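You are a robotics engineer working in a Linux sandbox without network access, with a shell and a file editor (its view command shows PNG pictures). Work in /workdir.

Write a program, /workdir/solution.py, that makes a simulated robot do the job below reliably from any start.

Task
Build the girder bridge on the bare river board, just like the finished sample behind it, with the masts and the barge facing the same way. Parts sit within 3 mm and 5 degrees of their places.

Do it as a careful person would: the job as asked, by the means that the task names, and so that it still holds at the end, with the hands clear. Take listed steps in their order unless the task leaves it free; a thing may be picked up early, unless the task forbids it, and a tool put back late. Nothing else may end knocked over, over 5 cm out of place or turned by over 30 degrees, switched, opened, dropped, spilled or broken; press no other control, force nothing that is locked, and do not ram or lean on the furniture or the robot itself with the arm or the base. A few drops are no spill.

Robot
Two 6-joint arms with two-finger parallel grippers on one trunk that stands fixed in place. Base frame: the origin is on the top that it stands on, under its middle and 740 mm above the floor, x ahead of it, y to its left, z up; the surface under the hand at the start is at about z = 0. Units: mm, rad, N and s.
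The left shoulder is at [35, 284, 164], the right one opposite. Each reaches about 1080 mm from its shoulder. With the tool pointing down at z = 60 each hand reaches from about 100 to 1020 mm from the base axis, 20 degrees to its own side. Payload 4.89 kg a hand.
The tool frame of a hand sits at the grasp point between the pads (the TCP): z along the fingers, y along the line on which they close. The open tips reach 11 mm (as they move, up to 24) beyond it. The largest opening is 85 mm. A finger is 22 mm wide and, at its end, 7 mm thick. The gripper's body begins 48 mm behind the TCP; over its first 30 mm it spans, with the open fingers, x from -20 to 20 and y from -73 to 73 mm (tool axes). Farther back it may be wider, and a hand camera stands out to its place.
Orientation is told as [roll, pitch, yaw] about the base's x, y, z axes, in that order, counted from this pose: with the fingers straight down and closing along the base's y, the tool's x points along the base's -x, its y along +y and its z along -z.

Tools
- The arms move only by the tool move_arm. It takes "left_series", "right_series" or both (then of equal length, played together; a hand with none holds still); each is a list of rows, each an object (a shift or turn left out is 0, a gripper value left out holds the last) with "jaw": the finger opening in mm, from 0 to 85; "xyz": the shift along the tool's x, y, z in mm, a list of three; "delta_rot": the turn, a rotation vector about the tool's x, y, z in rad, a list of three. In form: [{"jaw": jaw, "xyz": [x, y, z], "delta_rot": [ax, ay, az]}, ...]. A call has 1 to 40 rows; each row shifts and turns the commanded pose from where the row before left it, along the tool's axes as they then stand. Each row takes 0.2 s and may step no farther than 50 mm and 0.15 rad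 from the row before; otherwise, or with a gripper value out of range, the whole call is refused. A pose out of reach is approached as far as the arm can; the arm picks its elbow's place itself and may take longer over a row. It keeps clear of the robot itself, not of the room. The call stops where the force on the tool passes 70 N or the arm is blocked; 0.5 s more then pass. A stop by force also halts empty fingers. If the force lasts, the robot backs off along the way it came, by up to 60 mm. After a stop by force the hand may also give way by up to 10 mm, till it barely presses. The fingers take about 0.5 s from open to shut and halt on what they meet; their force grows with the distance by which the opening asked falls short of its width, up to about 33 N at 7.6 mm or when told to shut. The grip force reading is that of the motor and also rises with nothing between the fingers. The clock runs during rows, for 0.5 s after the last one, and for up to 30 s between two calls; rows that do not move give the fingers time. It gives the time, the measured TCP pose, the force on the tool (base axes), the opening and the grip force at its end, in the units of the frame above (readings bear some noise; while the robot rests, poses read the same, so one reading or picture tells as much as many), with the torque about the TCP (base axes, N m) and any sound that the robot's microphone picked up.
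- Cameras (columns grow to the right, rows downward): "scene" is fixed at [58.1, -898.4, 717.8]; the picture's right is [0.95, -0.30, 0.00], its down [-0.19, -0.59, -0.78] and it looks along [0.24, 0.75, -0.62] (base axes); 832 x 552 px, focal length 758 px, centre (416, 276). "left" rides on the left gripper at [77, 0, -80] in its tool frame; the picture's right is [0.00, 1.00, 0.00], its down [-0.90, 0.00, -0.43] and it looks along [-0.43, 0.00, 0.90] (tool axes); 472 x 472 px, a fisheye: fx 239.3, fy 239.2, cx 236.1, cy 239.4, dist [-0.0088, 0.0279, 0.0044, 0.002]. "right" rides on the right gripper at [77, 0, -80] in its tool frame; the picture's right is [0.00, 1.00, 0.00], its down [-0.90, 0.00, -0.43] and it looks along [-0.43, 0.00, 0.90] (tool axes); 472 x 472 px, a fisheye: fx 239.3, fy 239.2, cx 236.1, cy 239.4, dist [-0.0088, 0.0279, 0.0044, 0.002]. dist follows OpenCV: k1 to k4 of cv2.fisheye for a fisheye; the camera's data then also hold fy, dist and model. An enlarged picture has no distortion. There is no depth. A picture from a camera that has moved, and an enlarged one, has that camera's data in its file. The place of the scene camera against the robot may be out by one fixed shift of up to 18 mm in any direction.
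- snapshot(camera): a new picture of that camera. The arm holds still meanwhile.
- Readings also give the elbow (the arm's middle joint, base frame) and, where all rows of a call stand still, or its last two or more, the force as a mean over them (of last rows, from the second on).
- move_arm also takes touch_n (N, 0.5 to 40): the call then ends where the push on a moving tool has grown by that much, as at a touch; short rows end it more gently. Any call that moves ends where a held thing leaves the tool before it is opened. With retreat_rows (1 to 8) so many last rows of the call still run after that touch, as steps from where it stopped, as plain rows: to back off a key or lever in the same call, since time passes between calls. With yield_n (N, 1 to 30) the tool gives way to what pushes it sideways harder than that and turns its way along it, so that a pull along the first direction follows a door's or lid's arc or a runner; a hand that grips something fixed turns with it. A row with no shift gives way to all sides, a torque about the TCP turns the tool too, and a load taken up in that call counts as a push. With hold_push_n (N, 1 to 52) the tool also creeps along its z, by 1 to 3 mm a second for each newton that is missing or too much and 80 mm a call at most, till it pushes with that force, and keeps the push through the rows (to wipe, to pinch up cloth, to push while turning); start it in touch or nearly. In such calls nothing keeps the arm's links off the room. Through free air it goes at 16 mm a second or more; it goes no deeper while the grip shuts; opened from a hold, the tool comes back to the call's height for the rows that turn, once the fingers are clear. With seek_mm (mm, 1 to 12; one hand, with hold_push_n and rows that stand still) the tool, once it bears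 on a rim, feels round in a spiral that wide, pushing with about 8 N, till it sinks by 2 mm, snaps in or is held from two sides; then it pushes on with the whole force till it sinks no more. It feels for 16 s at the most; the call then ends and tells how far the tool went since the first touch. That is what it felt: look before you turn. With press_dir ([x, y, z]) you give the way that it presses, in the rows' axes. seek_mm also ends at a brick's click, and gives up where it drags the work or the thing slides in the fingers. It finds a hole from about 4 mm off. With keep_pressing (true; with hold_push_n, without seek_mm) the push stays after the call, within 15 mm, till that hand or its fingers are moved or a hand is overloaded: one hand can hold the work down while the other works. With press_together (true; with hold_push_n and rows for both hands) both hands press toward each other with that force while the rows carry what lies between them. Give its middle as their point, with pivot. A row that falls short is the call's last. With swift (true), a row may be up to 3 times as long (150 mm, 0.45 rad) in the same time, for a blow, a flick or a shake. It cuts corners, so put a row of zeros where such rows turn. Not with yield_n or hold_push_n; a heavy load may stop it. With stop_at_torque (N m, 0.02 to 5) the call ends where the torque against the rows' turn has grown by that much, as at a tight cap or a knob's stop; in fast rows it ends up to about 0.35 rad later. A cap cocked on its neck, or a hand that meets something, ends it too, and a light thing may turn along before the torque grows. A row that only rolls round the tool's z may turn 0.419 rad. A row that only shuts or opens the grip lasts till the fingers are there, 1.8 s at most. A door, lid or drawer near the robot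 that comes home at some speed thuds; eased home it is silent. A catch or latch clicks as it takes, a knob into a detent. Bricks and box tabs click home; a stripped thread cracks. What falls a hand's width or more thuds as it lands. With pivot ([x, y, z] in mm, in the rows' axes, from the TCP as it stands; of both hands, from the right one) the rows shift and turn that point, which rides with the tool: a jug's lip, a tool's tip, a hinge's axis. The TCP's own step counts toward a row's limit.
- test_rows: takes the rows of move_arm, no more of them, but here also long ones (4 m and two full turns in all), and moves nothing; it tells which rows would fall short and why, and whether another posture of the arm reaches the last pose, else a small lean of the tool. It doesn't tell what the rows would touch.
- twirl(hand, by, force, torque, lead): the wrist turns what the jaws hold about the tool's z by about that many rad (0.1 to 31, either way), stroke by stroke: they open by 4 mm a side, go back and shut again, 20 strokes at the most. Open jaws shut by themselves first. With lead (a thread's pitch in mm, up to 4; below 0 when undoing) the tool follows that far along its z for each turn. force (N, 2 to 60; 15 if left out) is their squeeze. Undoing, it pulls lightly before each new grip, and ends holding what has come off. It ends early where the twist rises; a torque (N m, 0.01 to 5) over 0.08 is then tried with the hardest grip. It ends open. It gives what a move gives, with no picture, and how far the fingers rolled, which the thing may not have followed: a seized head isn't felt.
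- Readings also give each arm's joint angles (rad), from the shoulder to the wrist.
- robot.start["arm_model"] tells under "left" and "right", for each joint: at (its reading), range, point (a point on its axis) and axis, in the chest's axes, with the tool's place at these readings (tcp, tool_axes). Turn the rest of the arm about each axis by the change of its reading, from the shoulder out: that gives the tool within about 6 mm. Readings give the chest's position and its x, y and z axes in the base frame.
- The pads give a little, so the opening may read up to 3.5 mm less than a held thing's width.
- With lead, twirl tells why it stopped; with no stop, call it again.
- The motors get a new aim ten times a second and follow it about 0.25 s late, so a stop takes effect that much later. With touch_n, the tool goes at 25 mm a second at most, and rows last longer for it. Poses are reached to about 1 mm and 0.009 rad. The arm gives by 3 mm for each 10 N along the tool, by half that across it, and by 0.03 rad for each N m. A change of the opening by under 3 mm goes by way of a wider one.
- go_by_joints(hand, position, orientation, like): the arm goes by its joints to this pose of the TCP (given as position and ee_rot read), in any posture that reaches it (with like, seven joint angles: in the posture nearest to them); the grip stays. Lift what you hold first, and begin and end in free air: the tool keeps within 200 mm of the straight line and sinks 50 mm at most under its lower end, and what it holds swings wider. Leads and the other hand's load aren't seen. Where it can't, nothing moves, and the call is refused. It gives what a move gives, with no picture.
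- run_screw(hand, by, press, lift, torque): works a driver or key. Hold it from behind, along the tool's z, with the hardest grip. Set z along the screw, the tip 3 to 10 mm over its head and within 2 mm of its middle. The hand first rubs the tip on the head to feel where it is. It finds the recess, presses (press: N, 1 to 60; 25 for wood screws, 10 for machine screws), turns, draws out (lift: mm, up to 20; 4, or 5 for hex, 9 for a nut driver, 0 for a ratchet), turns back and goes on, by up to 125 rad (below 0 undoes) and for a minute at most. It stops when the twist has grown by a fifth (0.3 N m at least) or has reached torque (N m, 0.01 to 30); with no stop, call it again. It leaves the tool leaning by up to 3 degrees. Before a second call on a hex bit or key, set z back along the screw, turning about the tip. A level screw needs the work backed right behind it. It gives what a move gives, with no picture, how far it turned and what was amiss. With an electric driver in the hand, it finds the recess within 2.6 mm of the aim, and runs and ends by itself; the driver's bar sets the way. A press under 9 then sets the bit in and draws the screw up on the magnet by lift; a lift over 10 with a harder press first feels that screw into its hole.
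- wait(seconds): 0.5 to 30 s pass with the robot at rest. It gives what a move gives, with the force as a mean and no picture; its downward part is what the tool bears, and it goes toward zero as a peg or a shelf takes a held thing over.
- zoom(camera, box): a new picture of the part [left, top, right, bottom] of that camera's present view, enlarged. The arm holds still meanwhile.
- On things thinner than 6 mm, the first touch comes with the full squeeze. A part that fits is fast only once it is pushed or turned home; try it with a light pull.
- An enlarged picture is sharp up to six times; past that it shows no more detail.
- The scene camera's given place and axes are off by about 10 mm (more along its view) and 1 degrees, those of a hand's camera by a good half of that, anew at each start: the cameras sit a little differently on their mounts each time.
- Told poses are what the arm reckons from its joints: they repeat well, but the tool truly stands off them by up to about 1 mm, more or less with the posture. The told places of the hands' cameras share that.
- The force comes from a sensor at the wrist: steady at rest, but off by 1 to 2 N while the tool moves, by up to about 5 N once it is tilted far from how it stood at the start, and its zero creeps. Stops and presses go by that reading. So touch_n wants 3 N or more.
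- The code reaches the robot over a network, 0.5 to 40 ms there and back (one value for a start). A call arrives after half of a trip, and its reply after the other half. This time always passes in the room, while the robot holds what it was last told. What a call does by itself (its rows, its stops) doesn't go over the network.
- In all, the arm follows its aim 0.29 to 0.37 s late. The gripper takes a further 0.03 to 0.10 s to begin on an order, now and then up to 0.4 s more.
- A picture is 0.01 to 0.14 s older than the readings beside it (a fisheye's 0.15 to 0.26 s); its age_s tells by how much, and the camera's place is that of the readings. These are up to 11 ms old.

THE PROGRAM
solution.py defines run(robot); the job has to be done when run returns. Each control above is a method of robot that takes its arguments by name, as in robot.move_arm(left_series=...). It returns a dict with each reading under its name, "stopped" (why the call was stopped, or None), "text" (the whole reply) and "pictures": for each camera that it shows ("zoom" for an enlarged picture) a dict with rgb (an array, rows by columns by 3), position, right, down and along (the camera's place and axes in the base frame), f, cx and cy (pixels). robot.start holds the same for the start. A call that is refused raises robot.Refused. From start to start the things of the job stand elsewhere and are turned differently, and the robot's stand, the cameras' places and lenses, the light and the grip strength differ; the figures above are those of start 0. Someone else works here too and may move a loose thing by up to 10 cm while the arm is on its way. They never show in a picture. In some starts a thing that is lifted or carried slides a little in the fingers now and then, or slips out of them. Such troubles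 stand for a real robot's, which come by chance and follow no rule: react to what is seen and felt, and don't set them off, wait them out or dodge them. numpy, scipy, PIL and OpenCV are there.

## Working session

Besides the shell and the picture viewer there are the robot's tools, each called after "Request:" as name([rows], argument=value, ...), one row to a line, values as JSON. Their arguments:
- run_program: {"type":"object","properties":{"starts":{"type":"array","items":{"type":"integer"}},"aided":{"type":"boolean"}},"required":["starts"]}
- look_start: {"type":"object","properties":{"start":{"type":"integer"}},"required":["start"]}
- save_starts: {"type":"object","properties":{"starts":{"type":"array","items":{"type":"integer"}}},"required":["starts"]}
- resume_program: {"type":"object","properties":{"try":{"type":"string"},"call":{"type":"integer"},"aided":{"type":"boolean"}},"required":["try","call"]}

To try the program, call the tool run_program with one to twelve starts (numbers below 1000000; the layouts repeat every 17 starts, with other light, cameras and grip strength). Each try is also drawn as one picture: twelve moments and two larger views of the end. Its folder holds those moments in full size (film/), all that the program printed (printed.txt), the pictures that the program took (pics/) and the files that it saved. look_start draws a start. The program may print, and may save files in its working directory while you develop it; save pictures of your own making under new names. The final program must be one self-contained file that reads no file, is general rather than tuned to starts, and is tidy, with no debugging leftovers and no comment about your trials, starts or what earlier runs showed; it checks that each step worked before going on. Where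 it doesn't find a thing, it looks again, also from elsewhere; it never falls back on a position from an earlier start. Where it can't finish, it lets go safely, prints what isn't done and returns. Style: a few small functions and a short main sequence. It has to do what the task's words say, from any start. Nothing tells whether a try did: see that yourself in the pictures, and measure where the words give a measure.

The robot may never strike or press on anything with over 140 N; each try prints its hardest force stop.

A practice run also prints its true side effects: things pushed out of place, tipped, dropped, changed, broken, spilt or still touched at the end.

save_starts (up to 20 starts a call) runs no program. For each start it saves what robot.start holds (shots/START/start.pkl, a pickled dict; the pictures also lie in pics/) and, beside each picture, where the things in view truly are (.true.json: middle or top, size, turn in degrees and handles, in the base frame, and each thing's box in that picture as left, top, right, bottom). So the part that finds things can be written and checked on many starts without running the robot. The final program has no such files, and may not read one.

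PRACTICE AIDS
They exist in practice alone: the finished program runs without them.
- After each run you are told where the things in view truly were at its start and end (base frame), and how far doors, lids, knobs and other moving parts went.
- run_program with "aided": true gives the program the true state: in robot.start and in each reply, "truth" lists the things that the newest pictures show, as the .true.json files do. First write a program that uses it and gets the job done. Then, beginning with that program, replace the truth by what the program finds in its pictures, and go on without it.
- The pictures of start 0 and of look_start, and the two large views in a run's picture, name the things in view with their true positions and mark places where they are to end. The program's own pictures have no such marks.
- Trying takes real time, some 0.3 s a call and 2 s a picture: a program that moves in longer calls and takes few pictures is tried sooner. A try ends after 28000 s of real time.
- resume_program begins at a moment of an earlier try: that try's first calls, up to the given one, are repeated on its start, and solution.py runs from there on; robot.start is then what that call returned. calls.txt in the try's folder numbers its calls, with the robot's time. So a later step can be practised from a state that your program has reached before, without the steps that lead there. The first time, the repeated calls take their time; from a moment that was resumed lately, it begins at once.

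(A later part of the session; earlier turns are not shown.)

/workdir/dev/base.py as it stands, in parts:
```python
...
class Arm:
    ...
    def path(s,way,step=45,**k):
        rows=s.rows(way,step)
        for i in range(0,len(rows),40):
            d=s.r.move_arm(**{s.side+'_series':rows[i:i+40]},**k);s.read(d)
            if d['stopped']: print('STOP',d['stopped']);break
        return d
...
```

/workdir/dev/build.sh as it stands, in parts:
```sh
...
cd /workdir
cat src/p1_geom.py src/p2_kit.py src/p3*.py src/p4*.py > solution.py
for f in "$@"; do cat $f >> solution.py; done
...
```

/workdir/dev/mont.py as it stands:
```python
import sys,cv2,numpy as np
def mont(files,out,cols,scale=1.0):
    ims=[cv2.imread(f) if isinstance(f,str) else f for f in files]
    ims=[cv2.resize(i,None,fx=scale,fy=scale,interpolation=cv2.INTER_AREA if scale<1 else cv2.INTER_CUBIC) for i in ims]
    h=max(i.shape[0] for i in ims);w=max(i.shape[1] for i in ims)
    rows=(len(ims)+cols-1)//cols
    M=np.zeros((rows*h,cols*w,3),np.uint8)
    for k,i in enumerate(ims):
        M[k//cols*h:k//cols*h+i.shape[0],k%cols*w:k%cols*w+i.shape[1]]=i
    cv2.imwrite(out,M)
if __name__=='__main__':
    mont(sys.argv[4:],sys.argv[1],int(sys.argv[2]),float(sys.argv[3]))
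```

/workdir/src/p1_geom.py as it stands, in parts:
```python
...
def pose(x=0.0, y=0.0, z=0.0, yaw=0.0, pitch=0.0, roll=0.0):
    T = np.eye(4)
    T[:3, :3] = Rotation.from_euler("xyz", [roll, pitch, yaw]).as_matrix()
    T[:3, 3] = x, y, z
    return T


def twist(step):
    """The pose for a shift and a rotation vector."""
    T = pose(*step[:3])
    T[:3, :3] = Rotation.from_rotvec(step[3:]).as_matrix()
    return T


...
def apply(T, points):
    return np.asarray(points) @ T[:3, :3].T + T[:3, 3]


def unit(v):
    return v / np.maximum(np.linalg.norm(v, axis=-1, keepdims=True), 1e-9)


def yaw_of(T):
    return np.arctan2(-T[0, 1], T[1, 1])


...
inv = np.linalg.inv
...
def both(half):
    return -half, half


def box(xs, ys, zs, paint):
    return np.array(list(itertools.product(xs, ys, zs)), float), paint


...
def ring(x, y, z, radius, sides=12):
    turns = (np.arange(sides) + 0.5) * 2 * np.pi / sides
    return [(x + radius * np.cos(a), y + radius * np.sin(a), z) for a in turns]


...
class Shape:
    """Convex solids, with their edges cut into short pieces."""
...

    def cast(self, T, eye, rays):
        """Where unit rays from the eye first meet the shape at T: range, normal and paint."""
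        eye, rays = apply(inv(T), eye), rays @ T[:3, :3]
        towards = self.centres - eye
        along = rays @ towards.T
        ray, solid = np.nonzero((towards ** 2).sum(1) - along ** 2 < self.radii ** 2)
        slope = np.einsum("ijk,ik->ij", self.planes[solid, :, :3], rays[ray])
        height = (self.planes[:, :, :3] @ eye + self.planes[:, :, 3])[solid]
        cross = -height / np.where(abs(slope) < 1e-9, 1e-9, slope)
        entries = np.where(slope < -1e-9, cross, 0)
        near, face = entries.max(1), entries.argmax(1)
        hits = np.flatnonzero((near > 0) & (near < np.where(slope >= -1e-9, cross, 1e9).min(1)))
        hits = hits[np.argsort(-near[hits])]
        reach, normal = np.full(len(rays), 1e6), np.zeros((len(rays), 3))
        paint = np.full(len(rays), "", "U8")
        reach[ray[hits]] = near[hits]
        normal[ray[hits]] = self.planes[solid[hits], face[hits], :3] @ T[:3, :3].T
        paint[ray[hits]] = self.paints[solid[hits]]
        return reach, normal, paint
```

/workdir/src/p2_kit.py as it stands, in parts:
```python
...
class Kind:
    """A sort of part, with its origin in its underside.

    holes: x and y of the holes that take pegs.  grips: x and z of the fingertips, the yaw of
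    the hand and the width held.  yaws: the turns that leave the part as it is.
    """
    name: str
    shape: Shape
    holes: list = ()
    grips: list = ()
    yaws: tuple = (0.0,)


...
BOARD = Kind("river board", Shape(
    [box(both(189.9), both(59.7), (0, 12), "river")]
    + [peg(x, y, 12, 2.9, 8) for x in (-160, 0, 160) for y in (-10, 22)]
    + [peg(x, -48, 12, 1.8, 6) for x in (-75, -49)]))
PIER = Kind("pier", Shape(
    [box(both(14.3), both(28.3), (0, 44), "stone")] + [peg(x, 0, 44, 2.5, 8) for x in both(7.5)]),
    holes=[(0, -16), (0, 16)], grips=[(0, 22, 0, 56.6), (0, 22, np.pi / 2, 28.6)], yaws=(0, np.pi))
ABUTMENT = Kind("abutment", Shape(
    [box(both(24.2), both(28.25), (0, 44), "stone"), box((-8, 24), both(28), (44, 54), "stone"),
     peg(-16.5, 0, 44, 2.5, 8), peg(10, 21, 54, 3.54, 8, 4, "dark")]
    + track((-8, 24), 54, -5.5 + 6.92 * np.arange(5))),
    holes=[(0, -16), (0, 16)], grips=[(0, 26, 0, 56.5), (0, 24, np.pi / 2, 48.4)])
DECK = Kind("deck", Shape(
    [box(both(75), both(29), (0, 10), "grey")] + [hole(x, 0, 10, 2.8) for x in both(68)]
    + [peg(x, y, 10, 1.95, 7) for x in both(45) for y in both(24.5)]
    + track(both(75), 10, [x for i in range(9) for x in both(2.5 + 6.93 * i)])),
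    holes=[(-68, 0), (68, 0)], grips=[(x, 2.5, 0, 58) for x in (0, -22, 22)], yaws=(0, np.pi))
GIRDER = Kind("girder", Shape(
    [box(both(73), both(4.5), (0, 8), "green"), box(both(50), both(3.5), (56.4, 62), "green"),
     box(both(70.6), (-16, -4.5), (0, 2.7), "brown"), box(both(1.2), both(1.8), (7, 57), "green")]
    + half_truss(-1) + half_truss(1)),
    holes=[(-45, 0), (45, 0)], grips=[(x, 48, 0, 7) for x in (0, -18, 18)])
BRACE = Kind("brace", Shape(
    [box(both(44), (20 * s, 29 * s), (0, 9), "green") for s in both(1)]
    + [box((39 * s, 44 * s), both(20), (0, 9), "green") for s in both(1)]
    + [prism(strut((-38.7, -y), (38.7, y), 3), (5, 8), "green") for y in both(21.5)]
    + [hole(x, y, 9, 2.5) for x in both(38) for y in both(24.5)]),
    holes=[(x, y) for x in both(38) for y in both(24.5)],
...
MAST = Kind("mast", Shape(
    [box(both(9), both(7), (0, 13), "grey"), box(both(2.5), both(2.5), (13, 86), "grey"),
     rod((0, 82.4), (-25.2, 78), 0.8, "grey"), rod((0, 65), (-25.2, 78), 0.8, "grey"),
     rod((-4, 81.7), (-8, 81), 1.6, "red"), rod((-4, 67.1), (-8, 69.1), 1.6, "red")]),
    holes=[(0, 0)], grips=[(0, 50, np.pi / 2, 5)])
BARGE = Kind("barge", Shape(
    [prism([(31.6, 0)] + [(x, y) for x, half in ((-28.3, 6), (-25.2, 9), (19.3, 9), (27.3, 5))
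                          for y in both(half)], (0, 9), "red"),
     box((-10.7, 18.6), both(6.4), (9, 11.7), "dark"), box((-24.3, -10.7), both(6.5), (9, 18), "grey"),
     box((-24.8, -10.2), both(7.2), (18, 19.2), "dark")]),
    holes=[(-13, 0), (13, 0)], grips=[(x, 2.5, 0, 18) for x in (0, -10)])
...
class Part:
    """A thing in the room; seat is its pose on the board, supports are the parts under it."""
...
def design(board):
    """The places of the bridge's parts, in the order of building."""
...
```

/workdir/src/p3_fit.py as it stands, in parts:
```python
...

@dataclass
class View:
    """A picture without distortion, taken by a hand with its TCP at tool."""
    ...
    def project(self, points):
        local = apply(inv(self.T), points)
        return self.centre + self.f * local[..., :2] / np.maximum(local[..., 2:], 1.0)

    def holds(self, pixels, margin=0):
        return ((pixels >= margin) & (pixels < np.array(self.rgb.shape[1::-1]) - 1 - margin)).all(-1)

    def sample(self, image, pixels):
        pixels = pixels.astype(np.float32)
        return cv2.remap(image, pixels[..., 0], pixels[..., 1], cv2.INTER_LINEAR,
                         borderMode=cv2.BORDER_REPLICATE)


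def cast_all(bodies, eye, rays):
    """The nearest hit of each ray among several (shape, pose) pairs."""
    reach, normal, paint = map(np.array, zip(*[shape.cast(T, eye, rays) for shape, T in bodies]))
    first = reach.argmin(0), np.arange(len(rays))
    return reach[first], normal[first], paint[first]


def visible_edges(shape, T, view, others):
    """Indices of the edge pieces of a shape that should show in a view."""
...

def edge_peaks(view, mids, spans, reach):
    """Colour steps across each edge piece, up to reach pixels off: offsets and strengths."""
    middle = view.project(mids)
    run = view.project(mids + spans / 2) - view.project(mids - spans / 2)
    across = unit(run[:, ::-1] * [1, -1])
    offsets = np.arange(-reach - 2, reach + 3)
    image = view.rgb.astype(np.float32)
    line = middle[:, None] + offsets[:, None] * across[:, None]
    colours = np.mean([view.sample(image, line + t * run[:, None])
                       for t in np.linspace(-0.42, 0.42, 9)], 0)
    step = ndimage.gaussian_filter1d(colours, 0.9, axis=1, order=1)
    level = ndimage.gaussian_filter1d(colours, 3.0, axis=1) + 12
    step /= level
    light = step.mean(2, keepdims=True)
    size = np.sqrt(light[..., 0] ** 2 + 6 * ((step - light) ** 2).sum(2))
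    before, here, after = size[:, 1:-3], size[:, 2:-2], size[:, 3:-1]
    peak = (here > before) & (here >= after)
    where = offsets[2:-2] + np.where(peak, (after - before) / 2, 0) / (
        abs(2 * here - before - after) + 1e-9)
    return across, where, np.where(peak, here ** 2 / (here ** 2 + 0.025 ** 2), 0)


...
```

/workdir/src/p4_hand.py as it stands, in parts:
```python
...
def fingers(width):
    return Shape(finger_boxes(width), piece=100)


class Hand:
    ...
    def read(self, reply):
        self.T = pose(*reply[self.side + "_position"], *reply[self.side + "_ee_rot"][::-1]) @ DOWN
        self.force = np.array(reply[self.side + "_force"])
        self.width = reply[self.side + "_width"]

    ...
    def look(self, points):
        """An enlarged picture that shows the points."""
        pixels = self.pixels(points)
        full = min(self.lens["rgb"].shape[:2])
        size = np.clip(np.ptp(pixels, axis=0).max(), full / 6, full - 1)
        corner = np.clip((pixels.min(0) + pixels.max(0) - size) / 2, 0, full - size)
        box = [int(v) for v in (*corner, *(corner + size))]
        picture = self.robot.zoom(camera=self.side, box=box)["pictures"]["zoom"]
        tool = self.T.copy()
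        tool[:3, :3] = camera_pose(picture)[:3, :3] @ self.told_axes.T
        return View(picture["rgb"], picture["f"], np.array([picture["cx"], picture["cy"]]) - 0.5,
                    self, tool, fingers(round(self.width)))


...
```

View /tmp/m.png

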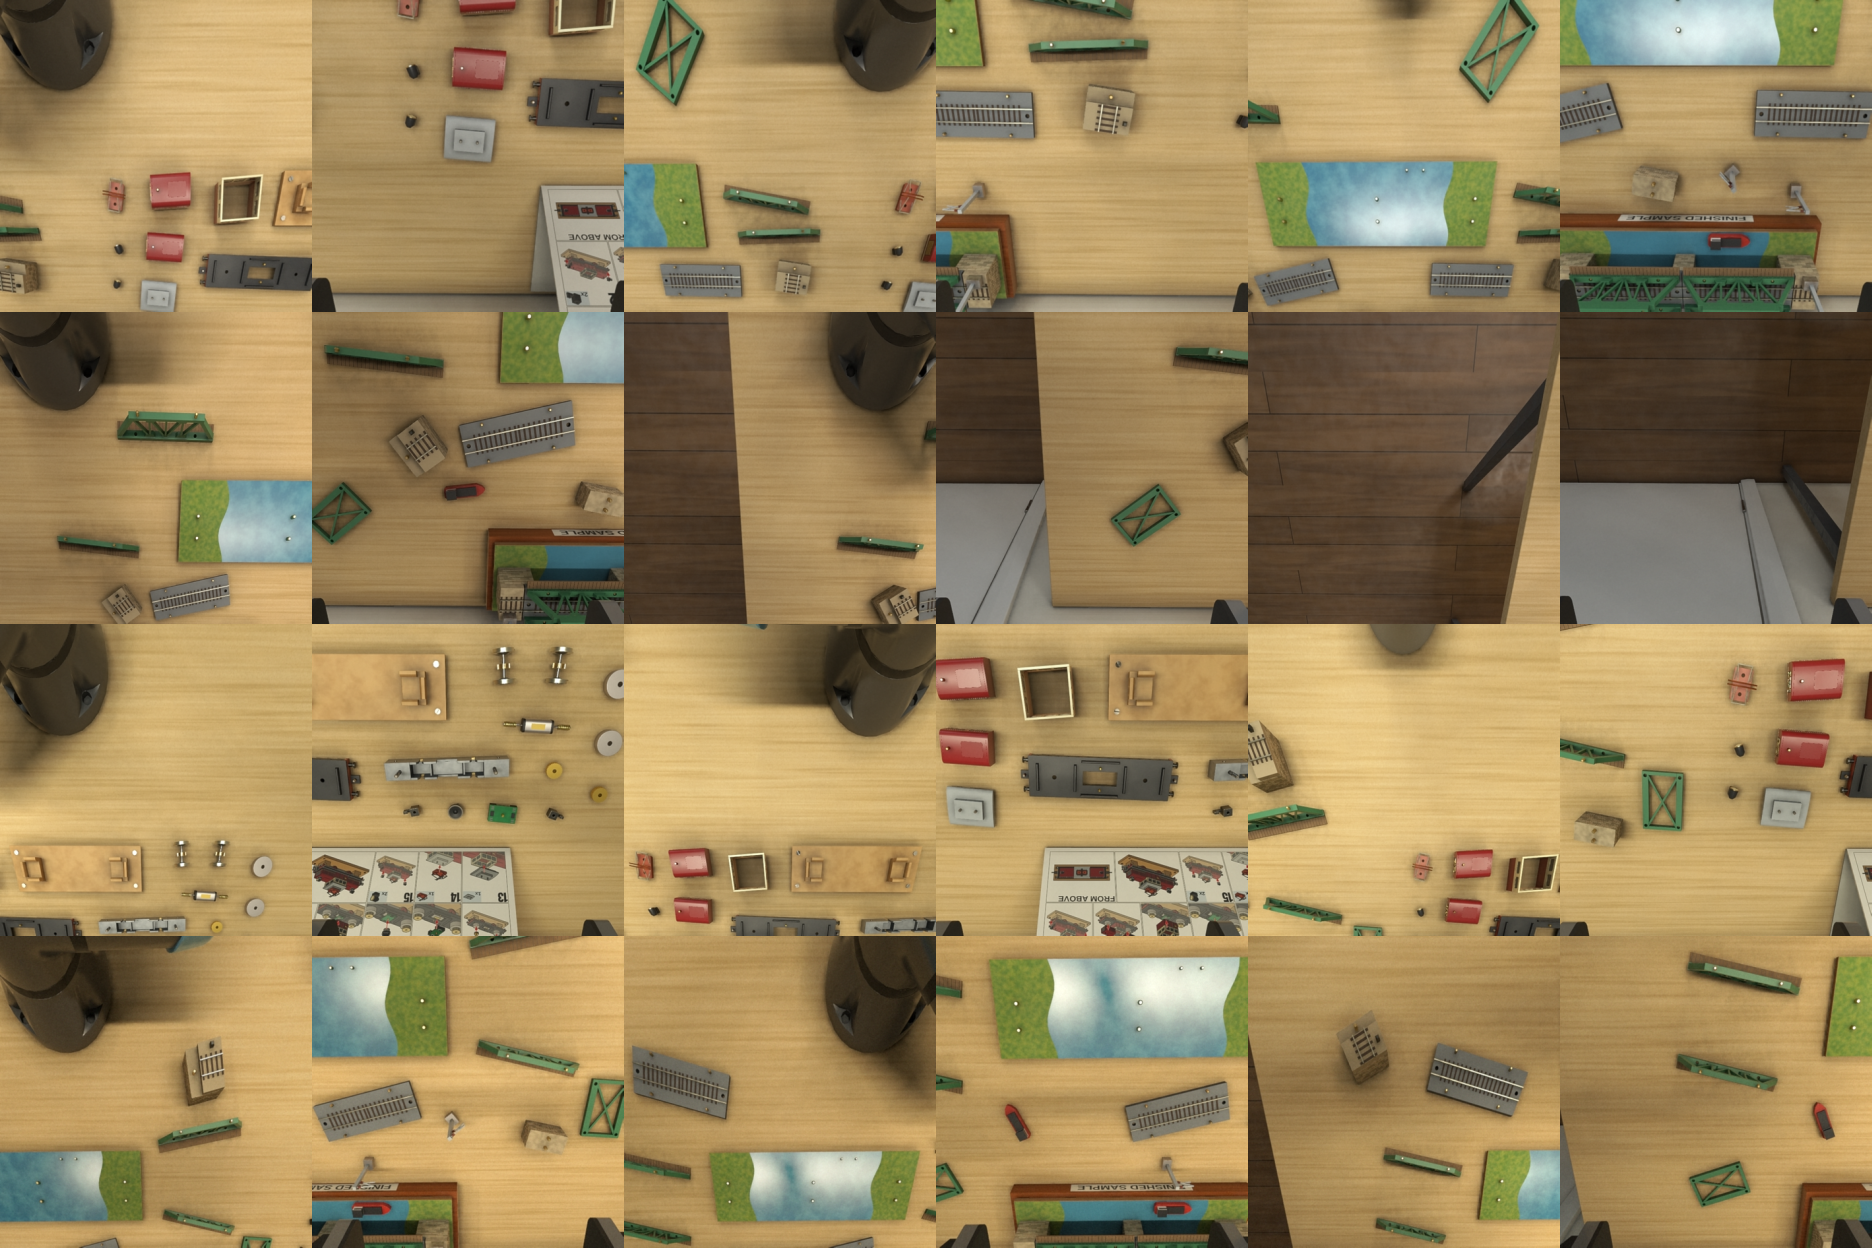

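```bash
cd /workdir; python - <<'E'
s=open('/workdir/src/p3_fit.py').read()
head=s[:s.index('def edge_peaks')]
tail='''class Edges:
    """The colour steps that a view shows across a shape's edges, up to reach mm off."""

    def __init__(self, shape, T, view, others, reach):
        pieces = visible_edges(shape, T, view, others)
        self.view, self.points = view, apply(T, shape.mids[pieces])
        self.scale = view.f / np.linalg.norm(apply(T, shape.middle) - view.T[:3, 3])
        spans = shape.spans[pieces] @ T[:3, :3].T
        run = view.project(self.points + spans / 2) - view.project(self.points - spans / 2)
        self.across = unit(run[:, ::-1] * [1, -1])
        self.weights = np.minimum(np.linalg.norm(run, axis=1) / self.scale / 5, 1)
        self.reach = int(reach * self.scale) + 3
        offsets = np.arange(-self.reach - 2, self.reach + 3)
        line = view.project(self.points)[:, None] + offsets[:, None] * self.across[:, None]
        colours = np.mean([view.sample(line + t * run[:, None])
                           for t in np.linspace(-0.42, 0.42, 9)], 0)
        step = (ndimage.gaussian_filter1d(colours, 0.9, axis=1, order=1)
                / (ndimage.gaussian_filter1d(colours, 3.0, axis=1) + 12))
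        light = step.mean(2, keepdims=True)
        size = np.sqrt(light[..., 0] ** 2 + 6 * ((step - light) ** 2).sum(2))
        before, here, after = size[:, 1:-3], size[:, 2:-2], size[:, 3:-1]
        peak = (here > before) & (here >= after)
        self.offsets = offsets[2:-2] + peak * (after - before) / (
            2 * abs(2 * here - before - after) + 1e-9)
        self.strengths = peak * here ** 2 / (here ** 2 + 0.025 ** 2)

    def slopes(self, frame):
        """How far the pieces move across themselves, in pixels, for a twist in a frame."""
        local = apply(inv(self.view.T), self.points)
        push = np.c_[self.across, -(self.across * local[:, :2]).sum(1) / local[:, 2]]
        push = self.view.f / local[:, 2:] * push @ self.view.T[:3, :3].T @ frame[:3, :3]
        return np.c_[push, np.cross(apply(inv(frame), self.points), push)]

    def votes(self, frame, twists, spread):
        """How well each of many twists lays the pieces on colour steps."""
        places = np.arange(-self.reach, self.reach + 1)
        bell = np.exp(-0.5 * ((places[:, None] - places) / max(spread * self.scale, 1)) ** 2)
        gains = np.minimum(self.strengths @ bell, 1) * self.weights[:, None]
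        shifts = np.rint(twists @ self.slopes(frame).T).astype(int) + self.reach
        return gains[np.arange(len(gains)), shifts.clip(0, 2 * self.reach)].sum(1)

    def misses(self, spread):
        """For each piece, the offset of the steps near it and how sure they are."""
        near = self.strengths * np.exp(-0.5 * (self.offsets / max(spread * self.scale, 0.7)) ** 2)
        total = near.sum(1)
        return (near * self.offsets).sum(1) / (total + 1e-9), total / (total + 0.3) * self.weights


SCATTER = np.random.default_rng(0).normal(size=(4000, 6)).clip(-2.3, 2.3)
ON_TABLE = np.array([3, 3, 0.3, 0.001, 0.001, 0.06])


def fit(shape, T, views, others=(), play=ON_TABLE, frame=None):
    """The pose near T at which a shape's edges match the views, and the share that match.

    play tells how far it may be off in the axes of frame, as a twist.
    """
    frame = pose(*apply(T, shape.middle)) if frame is None else frame
    reach = 2.3 * (max(play[:3]) + max(play[3:]) * np.linalg.norm(shape.high - shape.middle))
    votes = sum(Edges(shape, T, view, others, reach).votes(frame, SCATTER * play, reach / 20)
                for view in views)
    moved = SCATTER[np.argmax(votes - (SCATTER ** 2).sum(1) / 8)] * play
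    for spread in np.geomspace(max(reach / 16, 0.3), 0.2, 5):
        normal, pull, found, sought = np.diag(play ** -2.0), -moved / play ** 2, 0, 1e-9
        for view in views:
            edges = Edges(shape, frame @ twist(moved) @ inv(frame) @ T, view, others, 3 * spread)
            slopes, (offsets, sure) = edges.slopes(frame), edges.misses(spread)
            normal += slopes.T * sure @ slopes
            pull += slopes.T * sure @ offsets
            found, sought = found + sure.sum(), sought + 0.75 * edges.weights.sum()
        moved = moved + np.linalg.solve(normal, pull)
    return frame @ twist(moved) @ inv(frame) @ T, found / max(sought, 8)

'''
head=head.replace('''    def sample(self, image, pixels):
        pixels = pixels.astype(np.float32)
        return cv2.remap(image, pixels[..., 0], pixels[..., 1], cv2.INTER_LINEAR,
                         borderMode=cv2.BORDER_REPLICATE)
''','''    def sample(self, pixels):
        if not pixels.size:
            return np.zeros((*pixels.shape[:2], 3))
        return cv2.remap(self.rgb, pixels.astype(np.float32), None, cv2.INTER_LINEAR,
                         borderMode=cv2.BORDER_REPLICATE)
''')
open('/workdir/src/p3_fit.py','w').write(head+tail)
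s=open('/workdir/src/p4_hand.py').read()
s=s.replace('''View(picture["rgb"], picture["f"], np.array([picture["cx"], picture["cy"]]) - 0.5,
                    self, tool, fingers(round(self.width)))''','''View(picture["rgb"].astype(np.float32), picture["f"],
                    np.array([picture["cx"], picture["cy"]]) - 0.5, self, tool, fingers(round(self.width)))''')
open('/workdir/src/p4_hand.py','w').write(s)
E
cat > dev/env.py <<'E'
# offline helpers: load source parts, recorded views, truth
import sys,glob,pickle,json,time,re,os
sys.path.insert(0,'/workdir/dev')
from mont import mont
for _f in sorted(glob.glob('/workdir/src/p*.py')): exec(compile(open(_f).read(),_f,'exec'))
np.set_printoptions(suppress=True,precision=2,linewidth=200)
class H: pass
def load(run,final=True):
    L=pickle.load(open(f'/workdir/runs/{run}/views.pkl','rb'));F=sorted(glob.glob(f'/workdir/runs/{run}/pics/*_zoom.png'),key=lambda f:int(os.path.basename(f).split('_')[0]))
    assert len(F)==len(L),(len(F),len(L))
    hands={};V=[]
    for l,f in zip(L,F):
        if l['side'] not in hands:
            h=hands[l['side']]=H();h.side=l['side'];h.mount=l['mount'];h.first=l['mount'].copy()
            h.lens={'rgb':cv2.imread(f'/workdir/runs/{run}/pics/000_{h.side}.png')[...,::-1]}
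            if 'wood_colour' in globals(): h.wood=wood_colour(h.lens['rgb'])
        h=hands[l['side']]
        if final: h.mount=l['mount']
        v=View(cv2.imread(f)[...,::-1].astype(np.float32),l['f'],l['centre'],h,l['tool'],fingers(round(l['width'])));v.who=l['who'];v.file=f;v.log=l;V.append(v)
    return V,hands
NAMES={'stone pier':PIER,'red barge':BARGE,'stone abutment':ABUTMENT,'track deck':DECK,'green top brace':BRACE,'catenary mast':MAST,'green side girder':GIRDER,'river board':BOARD}
BOARDS={2:(329,0),5:(329,0),6:(329,-500),10:(329,100),12:(329,0),14:(229,0)}
def truth(start):
    s=start%17;T={}
    for c in ['scene','left','right']:
        for t in json.load(open(f'/workdir/shots/{s}/pics/000_{c}.true.json'))['things']:
            if t['name'] in NAMES: T[t['name'],tuple(t['centre'])]=t
    out=[]
    for (n,c),t in sorted(T.items()):
        k=NAMES[n];out.append(Part(k,pose(c[0],c[1],0,np.radians(t['yaw']))@pose(*-k.shape.middle[:2])))
    if not any(p.kind is BOARD for p in out): out.append(Part(BOARD,pose(*BOARDS[s],0,-np.pi/2)))
    return out
def draw(v,bodies,k=2,others=()):
    im=cv2.resize(v.rgb[...,::-1].astype(np.uint8),None,fx=k,fy=k,interpolation=cv2.INTER_CUBIC)
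    for i,(S,T) in enumerate(bodies):
        e=visible_edges(S,T,v,[b for j,b in enumerate(bodies) if j!=i]+list(others))
        for a,b in zip(v.project(apply(T,S.mids[e]-S.spans[e]*.3)),v.project(apply(T,S.mids[e]+S.spans[e]*.3))):
            cv2.line(im,tuple(((a*k+(k-1)/2)*16).astype(int)),tuple(((b*k+(k-1)/2)*16).astype(int)),(255,0,255),1,cv2.LINE_AA,4)
    return im
E
cat > /tmp/t1.py <<'E'
exec(open('/workdir/dev/env.py').read())
for run in ['008_start0','008_start6']:
    V,hs=load(run);P=truth(int(run.split('start')[1]))
    for vi,v in enumerate(V):
        C=np.log(v.rgb+4);C=np.stack([C[...,0]-C[...,1],C[...,2]-C[...,1]],-1);wood=np.median(C.reshape(-1,2),0)
        for p in P:
            S=p.kind.shape
            if not v.holds(v.project(apply(p.T,S.middle)),30): continue
            t=time.time();T,q=fit(S,p.T,[v],play=np.array([5,5,.3,.001,.001,.02]));dt=time.time()-t
            g=np.mgrid[0:472:2,0:472:2].reshape(2,-1).T;rays=unit(np.c_[(g-v.centre)/v.f,np.ones(len(g))])@v.T[:3,:3].T
            r,n,pa=S.cast(T,v.T[:3,3],rays);c=C[g[:,1],g[:,0]]-wood
            print(vi,p.kind.name,(T-p.T)[:2,3],'q%.2f t%.2f'%(q,dt),wood,' '.join(f'{k}:{np.median(c[pa==k],0)}±{c[pa==k].std(0)}' for k in np.unique(pa) if k and (pa==k).sum()>30))
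E
python /tmp/t1.py | sort -k2,2 -s | cut -c1-190
```

```text
2 abutment [-10.49   4.41] q0.92 t0.04 [ 0.16 -0.38] brown:[-0.01  0.07]±[0.04 0.07] stone:[-0.04  0.11]±[0.01 0.03]
3 abutment [-10.48   4.3 ] q0.88 t0.04 [ 0.16 -0.38] brown:[0.01 0.11]±[0.04 0.04] metal:[-0.11  0.23]±[0.05 0.13] stone:[-0.05  0.12]±[0.01 0.03]
7 abutment [-6.68 -1.93] q0.90 t0.04 [ 0.19 -0.41] brown:[0.03 0.07]±[0.04 0.05] metal:[-0.1   0.21]±[0.06 0.16] stone:[-0.04  0.11]±[0.02 0.03]
6 abutment [ 9.08 -2.24] q0.87 t0.04 [ 0.2  -0.45] brown:[0.   0.06]±[0.05 0.08] metal:[-0.14  0.32]±[0.07 0.15] stone:[-0.04  0.1 ]±[0.05 0.11]
10 abutment [ 5.23 -1.59] q0.70 t0.04 [ 0.2  -0.46] brown:[-0.    0.09]±[0.04 0.1 ] metal:[-0.08  0.17]±[0.05 0.09] stone:[-0.03  0.1 ]±[0.04 0.08]
7 barge [-6.28 -2.3 ] q0.71 t0.02 [ 0.19 -0.41] dark:[-0.11  0.32]±[0.15 0.05] red:[0.57 0.17]±[0.15 0.13]
9 barge [4.32 4.56] q0.70 t0.01 [ 0.19 -0.45] dark:[-0.1  0.3]±[0.19 0.08] red:[0.63 0.07]±[0.21 0.15]
11 barge [ 1.36 -2.76] q0.86 t0.02 [ 0.2  -0.46] dark:[-0.12  0.31]±[0.2  0.08] red:[0.57 0.11]±[0.19 0.15]
2 brace [-11.28  -1.02] q0.55 t0.04 [ 0.16 -0.38] dark:[-0.61  0.03]±[0.2  0.04] green:[-0.47  0.  ]±[0.26 0.11]
4 brace [-12.68   5.61] q0.48 t0.03 [ 0.16 -0.37] green:[-0.4   0.02]±[0.23 0.09]
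7 brace [-8.25 -2.78] q0.99 t0.03 [ 0.19 -0.41] green:[-0.56  0.02]±[0.13 0.07]
9 brace [-6.05 -1.8 ] q0.89 t0.03 [ 0.19 -0.38] green:[-0.53  0.02]±[0.13 0.08]
5 brace [ 4.68 -3.78] q0.90 t0.04 [ 0.16 -0.42] green:[-0.48  0.03]±[0.12 0.07]
11 brace [-0.22  2.05] q0.77 t0.04 [ 0.2  -0.46] green:[-0.51  0.01]±[0.18 0.1 ]
2 deck [-11.67   2.46] q0.95 t0.13 [ 0.16 -0.38] brown:[-0.1   0.27]±[0.02 0.03] grey:[-0.17  0.33]±[0.02 0.03] metal:[-0.13  0.27]±[0.03 0.05]
3 deck [-11.6    2.43] q0.94 t0.09 [ 0.16 -0.38] brown:[-0.07  0.25]±[0.04 0.04] grey:[-0.17  0.34]±[0.02 0.03] metal:[-0.13  0.27]±[0.04 0.08]
4 deck [-11.11 -10.12] q0.75 t0.09 [ 0.16 -0.37] brown:[-0.14  0.29]±[0.03 0.04] grey:[-0.16  0.32]±[0.06 0.11] metal:[-0.13  0.26]±[0.05 0.1 ]
4 deck [-11.76   2.54] q0.95 t0.08 [ 0.16 -0.37] brown:[-0.1   0.27]±[0.02 0.03] grey:[-0.17  0.33]±[0.03 0.04] metal:[-0.13  0.27]±[0.03 0.06]
5 deck [-10.61  -4.32] q0.69 t0.10 [ 0.14 -0.37] brown:[-0.1   0.27]±[0.05 0.05] grey:[-0.14  0.32]±[0.06 0.1 ] metal:[-0.11  0.26]±[0.04 0.07]
6 deck [-6.21 -0.39] q0.98 t0.10 [ 0.19 -0.4 ] brown:[-0.08  0.25]±[0.03 0.05] grey:[-0.16  0.32]±[0.03 0.04] metal:[-0.14  0.28]±[0.02 0.04]
7 deck [-6.18 -0.29] q0.99 t0.08 [ 0.19 -0.41] brown:[-0.05  0.23]±[0.04 0.06] grey:[-0.17  0.34]±[0.03 0.04] metal:[-0.14  0.28]±[0.04 0.08]
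7 deck [3.62 4.84] q0.81 t0.11 [ 0.2  -0.45] brown:[-0.07  0.23]±[0.05 0.06] grey:[-0.16  0.33]±[0.05 0.08] metal:[-0.13  0.27]±[0.05 0.09]
8 deck [  7.78 -10.18] q0.74 t0.07 [ 0.2  -0.46] brown:[-0.09  0.26]±[0.05 0.06] grey:[-0.16  0.33]±[0.06 0.12] metal:[-0.13  0.28]±[0.04 0.09]
9 deck [ 1.63 -1.73] q0.80 t0.09 [ 0.19 -0.45] brown:[-0.07  0.24]±[0.05 0.07] grey:[-0.15  0.32]±[0.05 0.08] metal:[-0.12  0.27]±[0.04 0.08]
10 deck [ 9.01 -3.02] q0.82 t0.09 [ 0.2  -0.46] brown:[-0.1   0.27]±[0.05 0.07] grey:[-0.16  0.33]±[0.05 0.1 ] metal:[-0.17  0.32]±[0.04 0.1 ]
2 girder [-5.64  6.39] q0.45 t0.08 [ 0.16 -0.38] brown:[-0.41  0.1 ]±[0.09 0.08] green:[-0.08  0.  ]±[0.2  0.08]
2 girder [-11.41   5.12] q0.82 t0.07 [ 0.16 -0.38] brown:[0.06 0.01]±[0.05 0.04] green:[-0.42  0.09]±[0.08 0.1 ]
3 girder [-11.54   5.46] q0.88 t0.07 [ 0.16 -0.38] brown:[0.05 0.03]±[0.06 0.05] green:[-0.43  0.1 ]±[0.1  0.09]
6 girder [-9.    0.64] q0.85 t0.08 [ 0.19 -0.4 ] brown:[0.01 0.04]±[0.08 0.04] green:[-0.41 -0.03]±[0.14 0.12]
6 girder [-7.48 -1.69] q0.86 t0.07 [ 0.19 -0.4 ] brown:[ 0.06 -0.02]±[0.07 0.07] green:[-0.53  0.03]±[0.11 0.07]
7 girder [-7.54 -1.76] q0.73 t0.07 [ 0.19 -0.41] brown:[ 0.06 -0.01]±[0.06 0.06] green:[-0.56  0.03]±[0.11 0.07]
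8 girder [-5.97 -2.47] q0.79 t0.06 [ 0.2  -0.37] brown:[ 0.05 -0.02]±[0.04 0.06] green:[-0.45  0.  ]±[0.13 0.1 ]
4 girder [ 4.23 -2.73] q0.85 t0.08 [ 0.16 -0.41] brown:[0.07 0.02]±[0.03 0.05] green:[-0.46 -0.04]±[0.15 0.13]
4 girder [ 3.71 -2.85] q0.83 t0.08 [ 0.16 -0.41] brown:[-0.04 -0.03]±[0.13 0.06] green:[-0.42 -0.04]±[0.15 0.1 ]
6 girder [6.23 4.12] q0.74 t0.07 [ 0.2  -0.45] brown:[0.07 0.01]±[0.04 0.04] green:[-0.35  0.07]±[0.12 0.16]
6 girder [ 2.99 -0.06] q0.89 t0.07 [ 0.2  -0.45] brown:[ 0.04 -0.04]±[0.08 0.04] green:[-0.37  0.06]±[0.11 0.09]
7 girder [ 2.59 -1.65] q0.86 t0.08 [ 0.2  -0.45] brown:[ 0.06 -0.01]±[0.07 0.04] green:[-0.37  0.07]±[0.13 0.1 ]
10 girder [ 6.36 -1.63] q0.84 t0.07 [ 0.2  -0.46] brown:[0.04 0.04]±[0.07 0.04] green:[-0.36  0.05]±[0.11 0.16]
11 girder [ 6.06 -2.05] q0.84 t0.07 [ 0.2  -0.46] brown:[0.05 0.05]±[0.06 0.03] green:[-0.37  0.06]±[0.12 0.14]
11 girder [3.59 0.37] q0.74 t0.09 [ 0.2  -0.46] brown:[ 0.05 -0.03]±[0.17 0.07] green:[-0.41  0.06]±[0.13 0.1 ]
3 mast [-9.61  1.29] q0.71 t0.02 [ 0.16 -0.38] grey:[-0.09  0.26]±[0.07 0.11]
5 mast [-11.26   1.19] q0.47 t0.02 [ 0.14 -0.37] grey:[-0.07  0.26]±[0.09 0.12]
5 mast [-7.12  6.31] q0.70 t0.02 [ 0.14 -0.37] grey:[-0.08  0.28]±[0.07 0.09]
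7 mast [1.6  2.99] q0.77 t0.02 [ 0.2  -0.45] grey:[-0.08  0.22]±[0.05 0.11]
7 mast [0.97 7.09] q0.80 t0.02 [ 0.2  -0.45] grey:[-0.09  0.26]±[0.07 0.12]
9 mast [-1.37 -0.98] q0.85 t0.02 [ 0.19 -0.45] grey:[-0.09  0.27]±[0.06 0.12]
5 pier [-9.38  2.4 ] q0.79 t0.01 [ 0.14 -0.37] stone:[-0.02  0.1 ]±[0.02 0.02]
7 pier [-4.58 -0.91] q0.92 t0.02 [ 0.19 -0.41] stone:[-0.05  0.1 ]±[0.04 0.05]
5 pier [ 4.15 -4.11] q0.91 t0.02 [ 0.16 -0.42] stone:[-0.04  0.08]±[0.04 0.07]
7 pier [ 0.23 -1.06] q0.83 t0.02 [ 0.2  -0.45] stone:[-0.04  0.09]±[0.04 0.07]
4 river board [-11.96   2.06] q0.58 t0.03 [ 0.16 -0.37] metal:[-0.27 -0.27]±[0.1  0.41] river:[-0.33  0.38]±[0.1  0.37]
5 river board [-11.97  -4.45] q0.80 t0.02 [ 0.14 -0.37] metal:[-0.28 -0.34]±[0.04 0.37] river:[-0.27  0.37]±[0.09 0.33]
6 river board [-5.78  0.52] q0.89 t0.02 [ 0.19 -0.4 ] metal:[-0.23  0.16]±[0.12 0.25] river:[-0.34  0.4 ]±[0.08 0.36]
6 river board [5.85 1.51] q0.64 t0.03 [ 0.2  -0.45] metal:[-0.29  0.32]±[0.15 0.29] river:[-0.38  0.42]±[0.17 0.36]
8 river board [ 3.82 -6.39] q0.60 t0.03 [ 0.2  -0.46] metal:[-0.26 -0.32]±[0.06 0.43] river:[-0.29  0.37]±[0.11 0.36]
9 river board [7.29 4.26] q0.55 t0.03 [ 0.19 -0.45] metal:[-0.23  0.36]±[0.05 0.35] river:[-0.29  0.38]±[0.1  0.34]
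```

```bash
cd /workdir; python - <<'E'
s=open('/workdir/src/p3_fit.py').read()
s=s.replace('''

def cast_all(''','''
    def covered(self, bodies):
        """The pixels that show one of several (shape, pose) pairs."""
        mask = np.zeros(self.rgb.shape[:2], np.uint8)
        for shape, T in bodies:
            for points, _ in shape.solids:
                outline = cv2.convexHull(np.rint(self.project(apply(T, points))).astype(np.int32))
                cv2.fillConvexPoly(mask, outline, 1)
        return mask > 0

    @functools.cached_property
    def hues(self):
        """For each pixel the nearest of HUES, which count from the table's own colour."""
        logs = np.log(cv2.GaussianBlur(self.rgb, (0, 0), 1) + 4)
        hue, wood = logs[..., ::2] - logs[..., 1:2], np.array([0.2, -0.45])
        for radius in (0.2, 0.1, 0.05, 0.05):
            weights = self.rgb[..., 1] ** 2 * np.exp(-((hue - wood) ** 2).sum(2) / radius ** 2) + 1e-6
            wood = np.tensordot(weights, hue, 2) / weights.sum()
        distances = [((hue - wood - offset) ** 2).sum(2) for offset in HUES.values()]
        return np.array(list(HUES))[np.argmin(distances, 0)]


def cast_all(''')
s=s.replace('''@dataclass
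class View:''','''HUES = {"wood": (0, 0), "stone": (-0.04, 0.11), "grey": (-0.15, 0.32), "green": (-0.45, 0.03),
        "red": (0.55, 0.12), "grass": (-0.3, -0.35), "water": (-0.45, 0.6)}


@dataclass
class View:''')
open('/workdir/src/p3_fit.py','w').write(s)
E
cat > /tmp/t2.py <<'E'
exec(open('/workdir/dev/env.py').read())
pal=dict(wood=(255,255,255),stone=(0,160,255),grey=(110,110,110),green=(0,140,0),red=(0,0,255),grass=(0,255,160),water=(255,100,0))
ims=[]
for run in sys.argv[1:]:
    V,hs=load(run)
    for v in V[:12]:
        im=np.zeros((472,472,3),np.uint8)
        for k,c in pal.items(): im[v.hues==k]=c
        im[v.covered([(v.fingers,v.tool)])]//=2;im[0]=0;im[:,0]=0
        ims.append(im)
mont(ims,'/tmp/m.png',6,.55)
E
python /tmp/t2.py 008_start0 008_start6
```

```text
(no output)
```

View /tmp/m.png

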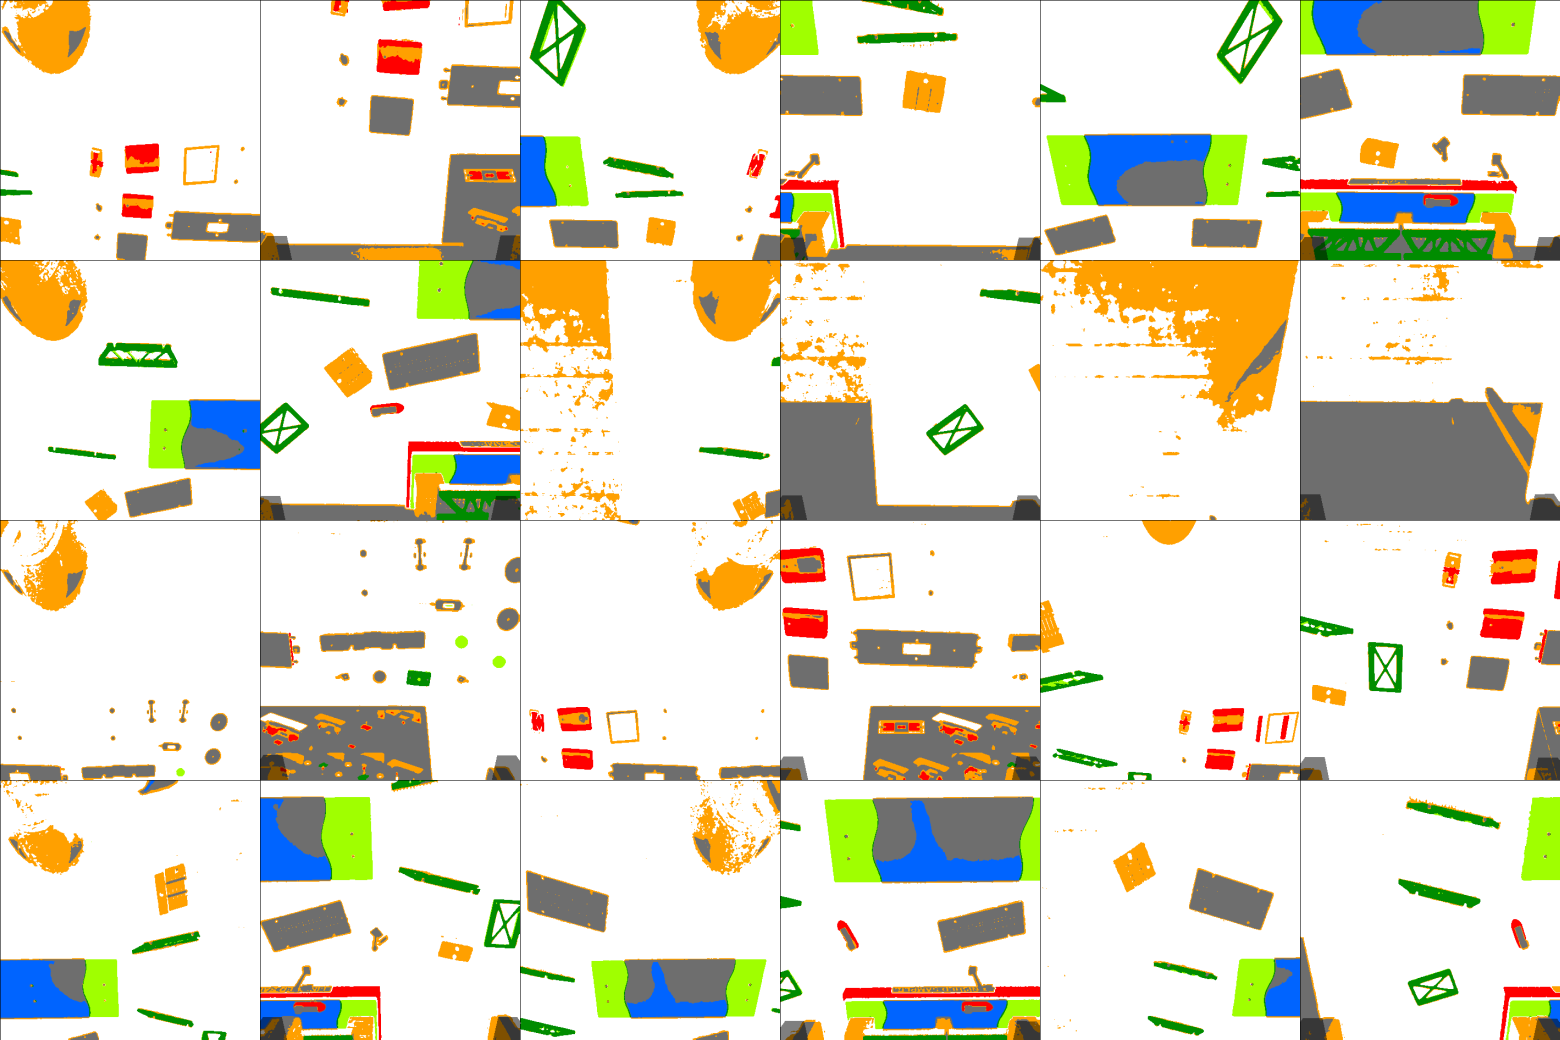

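```bash
cd /workdir; python - <<'E'
s=open('src/p2_kit.py').read()
s=s.replace('''    holes: x and y''','''    hues: the colours that it is sought by.  holes: x and y''').replace('''    shape: Shape
    holes''','''    hues: list
    shape: Shape
    holes''')
for n,h in [('river board','["grass", "water", "grey"]'),('pier','["stone"]'),('abutment','["stone"]'),('deck','["grey"]'),('girder','["green"]'),('brace','["green"]'),('mast','["grey"]'),('barge','["red"]')]:
    s=s.replace(f'Kind("{n}", Shape(',f'Kind("{n}", {h}, Shape(')
s=s.rstrip('\n')+'''


SAMPLE = Kind("finished sample", ["red", "grass", "water", "green"], Shape(
    [box(both(198), both(69), (0, 30), "red")]
    + [(apply(pose(z=30) @ part.seat, points), paint)
       for part in [Part(BOARD, seat=pose()), *design(Part(BOARD, seat=pose()))]
       if part.kind not in (BARGE, MAST) for points, paint in part.kind.shape.solids[:3]]))

'''
open('src/p2_kit.py','w').write(s)
s=open('src/p1_geom.py').read()
s=s.replace('''    def cast(self, T, eye, rays):''','''    @functools.cached_property
    def filling(self):
        """Points spread through the solids that have the first one's paint."""
        points = np.random.default_rng(0).uniform(self.low, self.high, (3000, 3))
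        planes = self.planes[self.paints == self.paints[0]]
        return points[((planes[..., :3] @ points.T + planes[..., 3:]) < 0).all(1).any(0)][:120]

    def cast(self, T, eye, rays):''')
open('src/p1_geom.py','w').write(s)
E
cat > src/p3b_find.py <<'E'

# ---------------------------------------------------------------- finding by colour

def hue_layers(hues, views, others, heights, corner, cell, size):
    """Level maps at some heights: the share of the views that show these hues there."""
    layers = np.zeros((len(heights), *size[::-1], 2), np.float32)
    for view in views:
        free = ~view.covered([*others, (view.fingers, view.tool)])
        marks = np.dstack([np.isin(view.hues, hues) & free, free]).astype(np.float32)
        lens = np.array([[view.f, 0, view.centre[0]], [0, view.f, view.centre[1]], [0, 0, 1]])
        for layer, z in zip(layers, heights):
            plane = np.array([[cell, 0, corner[0]], [0, cell, corner[1]], [0, 0, z], [0, 0, 1]])
            layer += cv2.warpPerspective(marks, lens @ inv(view.T)[:3] @ plane, tuple(size),
                                         flags=cv2.INTER_LINEAR | cv2.WARP_INVERSE_MAP)
    return (layers[..., 0] + 0.04) / (layers[..., 1] + 0.1)


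def guesses(kind, rest, views, others, low, high):
    """Poses in a patch of the table, best first, that the kind's hues fill but don't surround."""
    inside = apply(rest, kind.shape.filling)
    outline = ConvexHull(apply(rest, kind.shape.mids)[:, :2]).points
    ways = np.array(ring(0, 0, 0, 1, 48))
    rim = np.c_[outline[(outline @ ways[:, :2].T).argmax(0)], np.zeros(48)] + 6 * ways
    points = np.vstack([inside, (rim + np.roll(rim, 1, 0)) / 2])
    weights = np.r_[np.full(len(inside), 1 / len(inside)), np.full(48, -0.6 / 48)]
    radius = np.linalg.norm(points[:, :2], axis=1).max()
    cell = max(2.0, radius / 32)
    pad, (nx, ny) = int(radius / cell) + 1, np.ceil((high - low) / cell).astype(int)
    heights, level = np.unique(np.rint(points[:, 2] / 4) * 4, return_inverse=True)
    layers = hue_layers(kind.hues, views, others, heights, low - pad * cell, cell,
                        np.array([nx, ny]) + 2 * pad)
    yaws = np.radians(np.arange(0, 360 / len(kind.yaws), 5))
    scores = np.zeros((len(yaws), ny, nx), np.float32)
    for score, yaw in zip(scores, yaws):
        cells = np.rint(apply(pose(yaw=yaw), points)[:, :2] / cell).astype(int) + pad
        for (i, j), k, weight in zip(cells, level, weights.tolist()):
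            score += weight * layers[k, j:j + ny, i:i + nx]
    crests = ndimage.maximum_filter(scores, (11, 13, 13), mode=("wrap", "nearest", "nearest"))
    peaks = np.argwhere((scores == crests) & (scores > 0.25))
    return [(scores[k, j, i], pose(*(low + cell * np.array([i, j])), 0, yaws[k]) @ rest)
            for k, j, i in sorted(peaks, key=lambda peak: -scores[tuple(peak)])]

E
cat > /tmp/t3.py <<'E'
exec(open('/workdir/dev/env.py').read())
for run in sys.argv[1:]:
    V,hs=load(run);V=V[:12];P=truth(int(run.split('start')[1]))
    for kind in (BOARD,SAMPLE):
        t=time.time();G=guesses(kind,pose(),V,[],np.array([100,-900]),np.array([750,600]));print(kind.name,len(G),time.time()-t)
        for sc,T in G[:5]:
            out=[fit(kind.shape,T,[v],play=np.array([7,7,2,.003,.003,.03])) for v in V if v.holds(v.project(T[:3,3]),20)]
            print('%.2f'%sc,T[:2,3],np.degrees(yaw_of(T)).round(),[(F[:3,3].round().tolist(),round(float(q),2)) for F,q in out])
E
python /tmp/t3.py 008_start0 008_start6
```

```text
river board 75 0.873098611831665
0.87 [266.6  -54.19] 90.0 [([267.0, -45.0, 8.0], 0.76), ([274.0, -50.0, 4.0], 0.78)]
0.86 [266.6  -54.19] -90.0 [([267.0, -44.0, 8.0], 0.93), ([274.0, -50.0, 4.0], 0.99)]
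0.75 [ 522.91 -810.29] -95.0 [([524.0, -826.0, 0.0], 0.38)]
0.73 [ 548.54 -810.29] 80.0 [([534.0, -819.0, -3.0], 0.21)]
0.72 [ 599.8  -810.29] -115.0 [([597.0, -800.0, 1.0], 0.15)]
finished sample 27 0.19998693466186523
0.66 [275.22 -44.12] 95.0 [([264.0, -49.0, -3.0], 0.28), ([266.0, -56.0, -2.0], 0.28), ([285.0, -43.0, 0.0], 0.38)]
0.64 [618.92 -57.59] 85.0 [([607.0, -50.0, 0.0], 0.57), ([612.0, -57.0, -3.0], 0.64)]
0.64 [261.74 -44.12] -85.0 [([253.0, -34.0, 0.0], 0.29), ([264.0, -46.0, -3.0], 0.35)]
0.62 [598.7  -44.12] -85.0 [([598.0, -47.0, 4.0], 0.46)]
0.51 [686.31 -57.59] 65.0 [([692.0, -53.0, 2.0], 0.41), ([685.0, -43.0, -0.0], 0.41)]
river board 66 0.8119573593139648
0.94 [ 337.08 -502.73] 90.0 [([334.0, -498.0, 3.0], 0.71), ([335.0, -498.0, -10.0], 0.77), ([332.0, -494.0, 5.0], 0.7)]
0.94 [ 337.08 -502.73] -90.0 [([335.0, -498.0, 2.0], 0.67), ([335.0, -501.0, -10.0], 0.84), ([332.0, -494.0, 5.0], 0.68)]
0.73 [625.43 375.12] -90.0 [([613.0, 383.0, -1.0], 0.67), ([615.0, 385.0, -0.0], 0.65)]
0.71 [644.65 445.61] 95.0 [([640.0, 446.0, 1.0], 0.46), ([652.0, 440.0, -0.0], 0.43)]
0.71 [657.47 452.01] -85.0 [([641.0, 436.0, 1.0], 0.49), ([651.0, 468.0, -1.0], 0.42)]
finished sample 30 0.2080683708190918
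0.65 [ 322.4  -502.38] -90.0 [([322.0, -505.0, 3.0], 0.51), ([321.0, -512.0, 2.0], 0.45), ([339.0, -513.0, -2.0], 0.36)]
0.61 [ 349.35 -509.12] 90.0 [([341.0, -505.0, -3.0], 0.49), ([347.0, -511.0, -3.0], 0.42), ([347.0, -512.0, -4.0], 0.34)]
0.54 [ 645.88 -488.91] -90.0 [([647.0, -496.0, 0.0], 0.62), ([648.0, -493.0, -1.0], 0.6)]
0.54 [ 666.1  -495.65] 85.0 [([668.0, -496.0, -5.0], 0.63), ([661.0, -489.0, -1.0], 0.53)]
0.47 [ 335.87 -596.73] 90.0 [([331.0, -587.0, -3.0], 0.41), ([330.0, -599.0, -8.0], 0.34), ([326.0, -605.0, 4.0], 0.48)]
```

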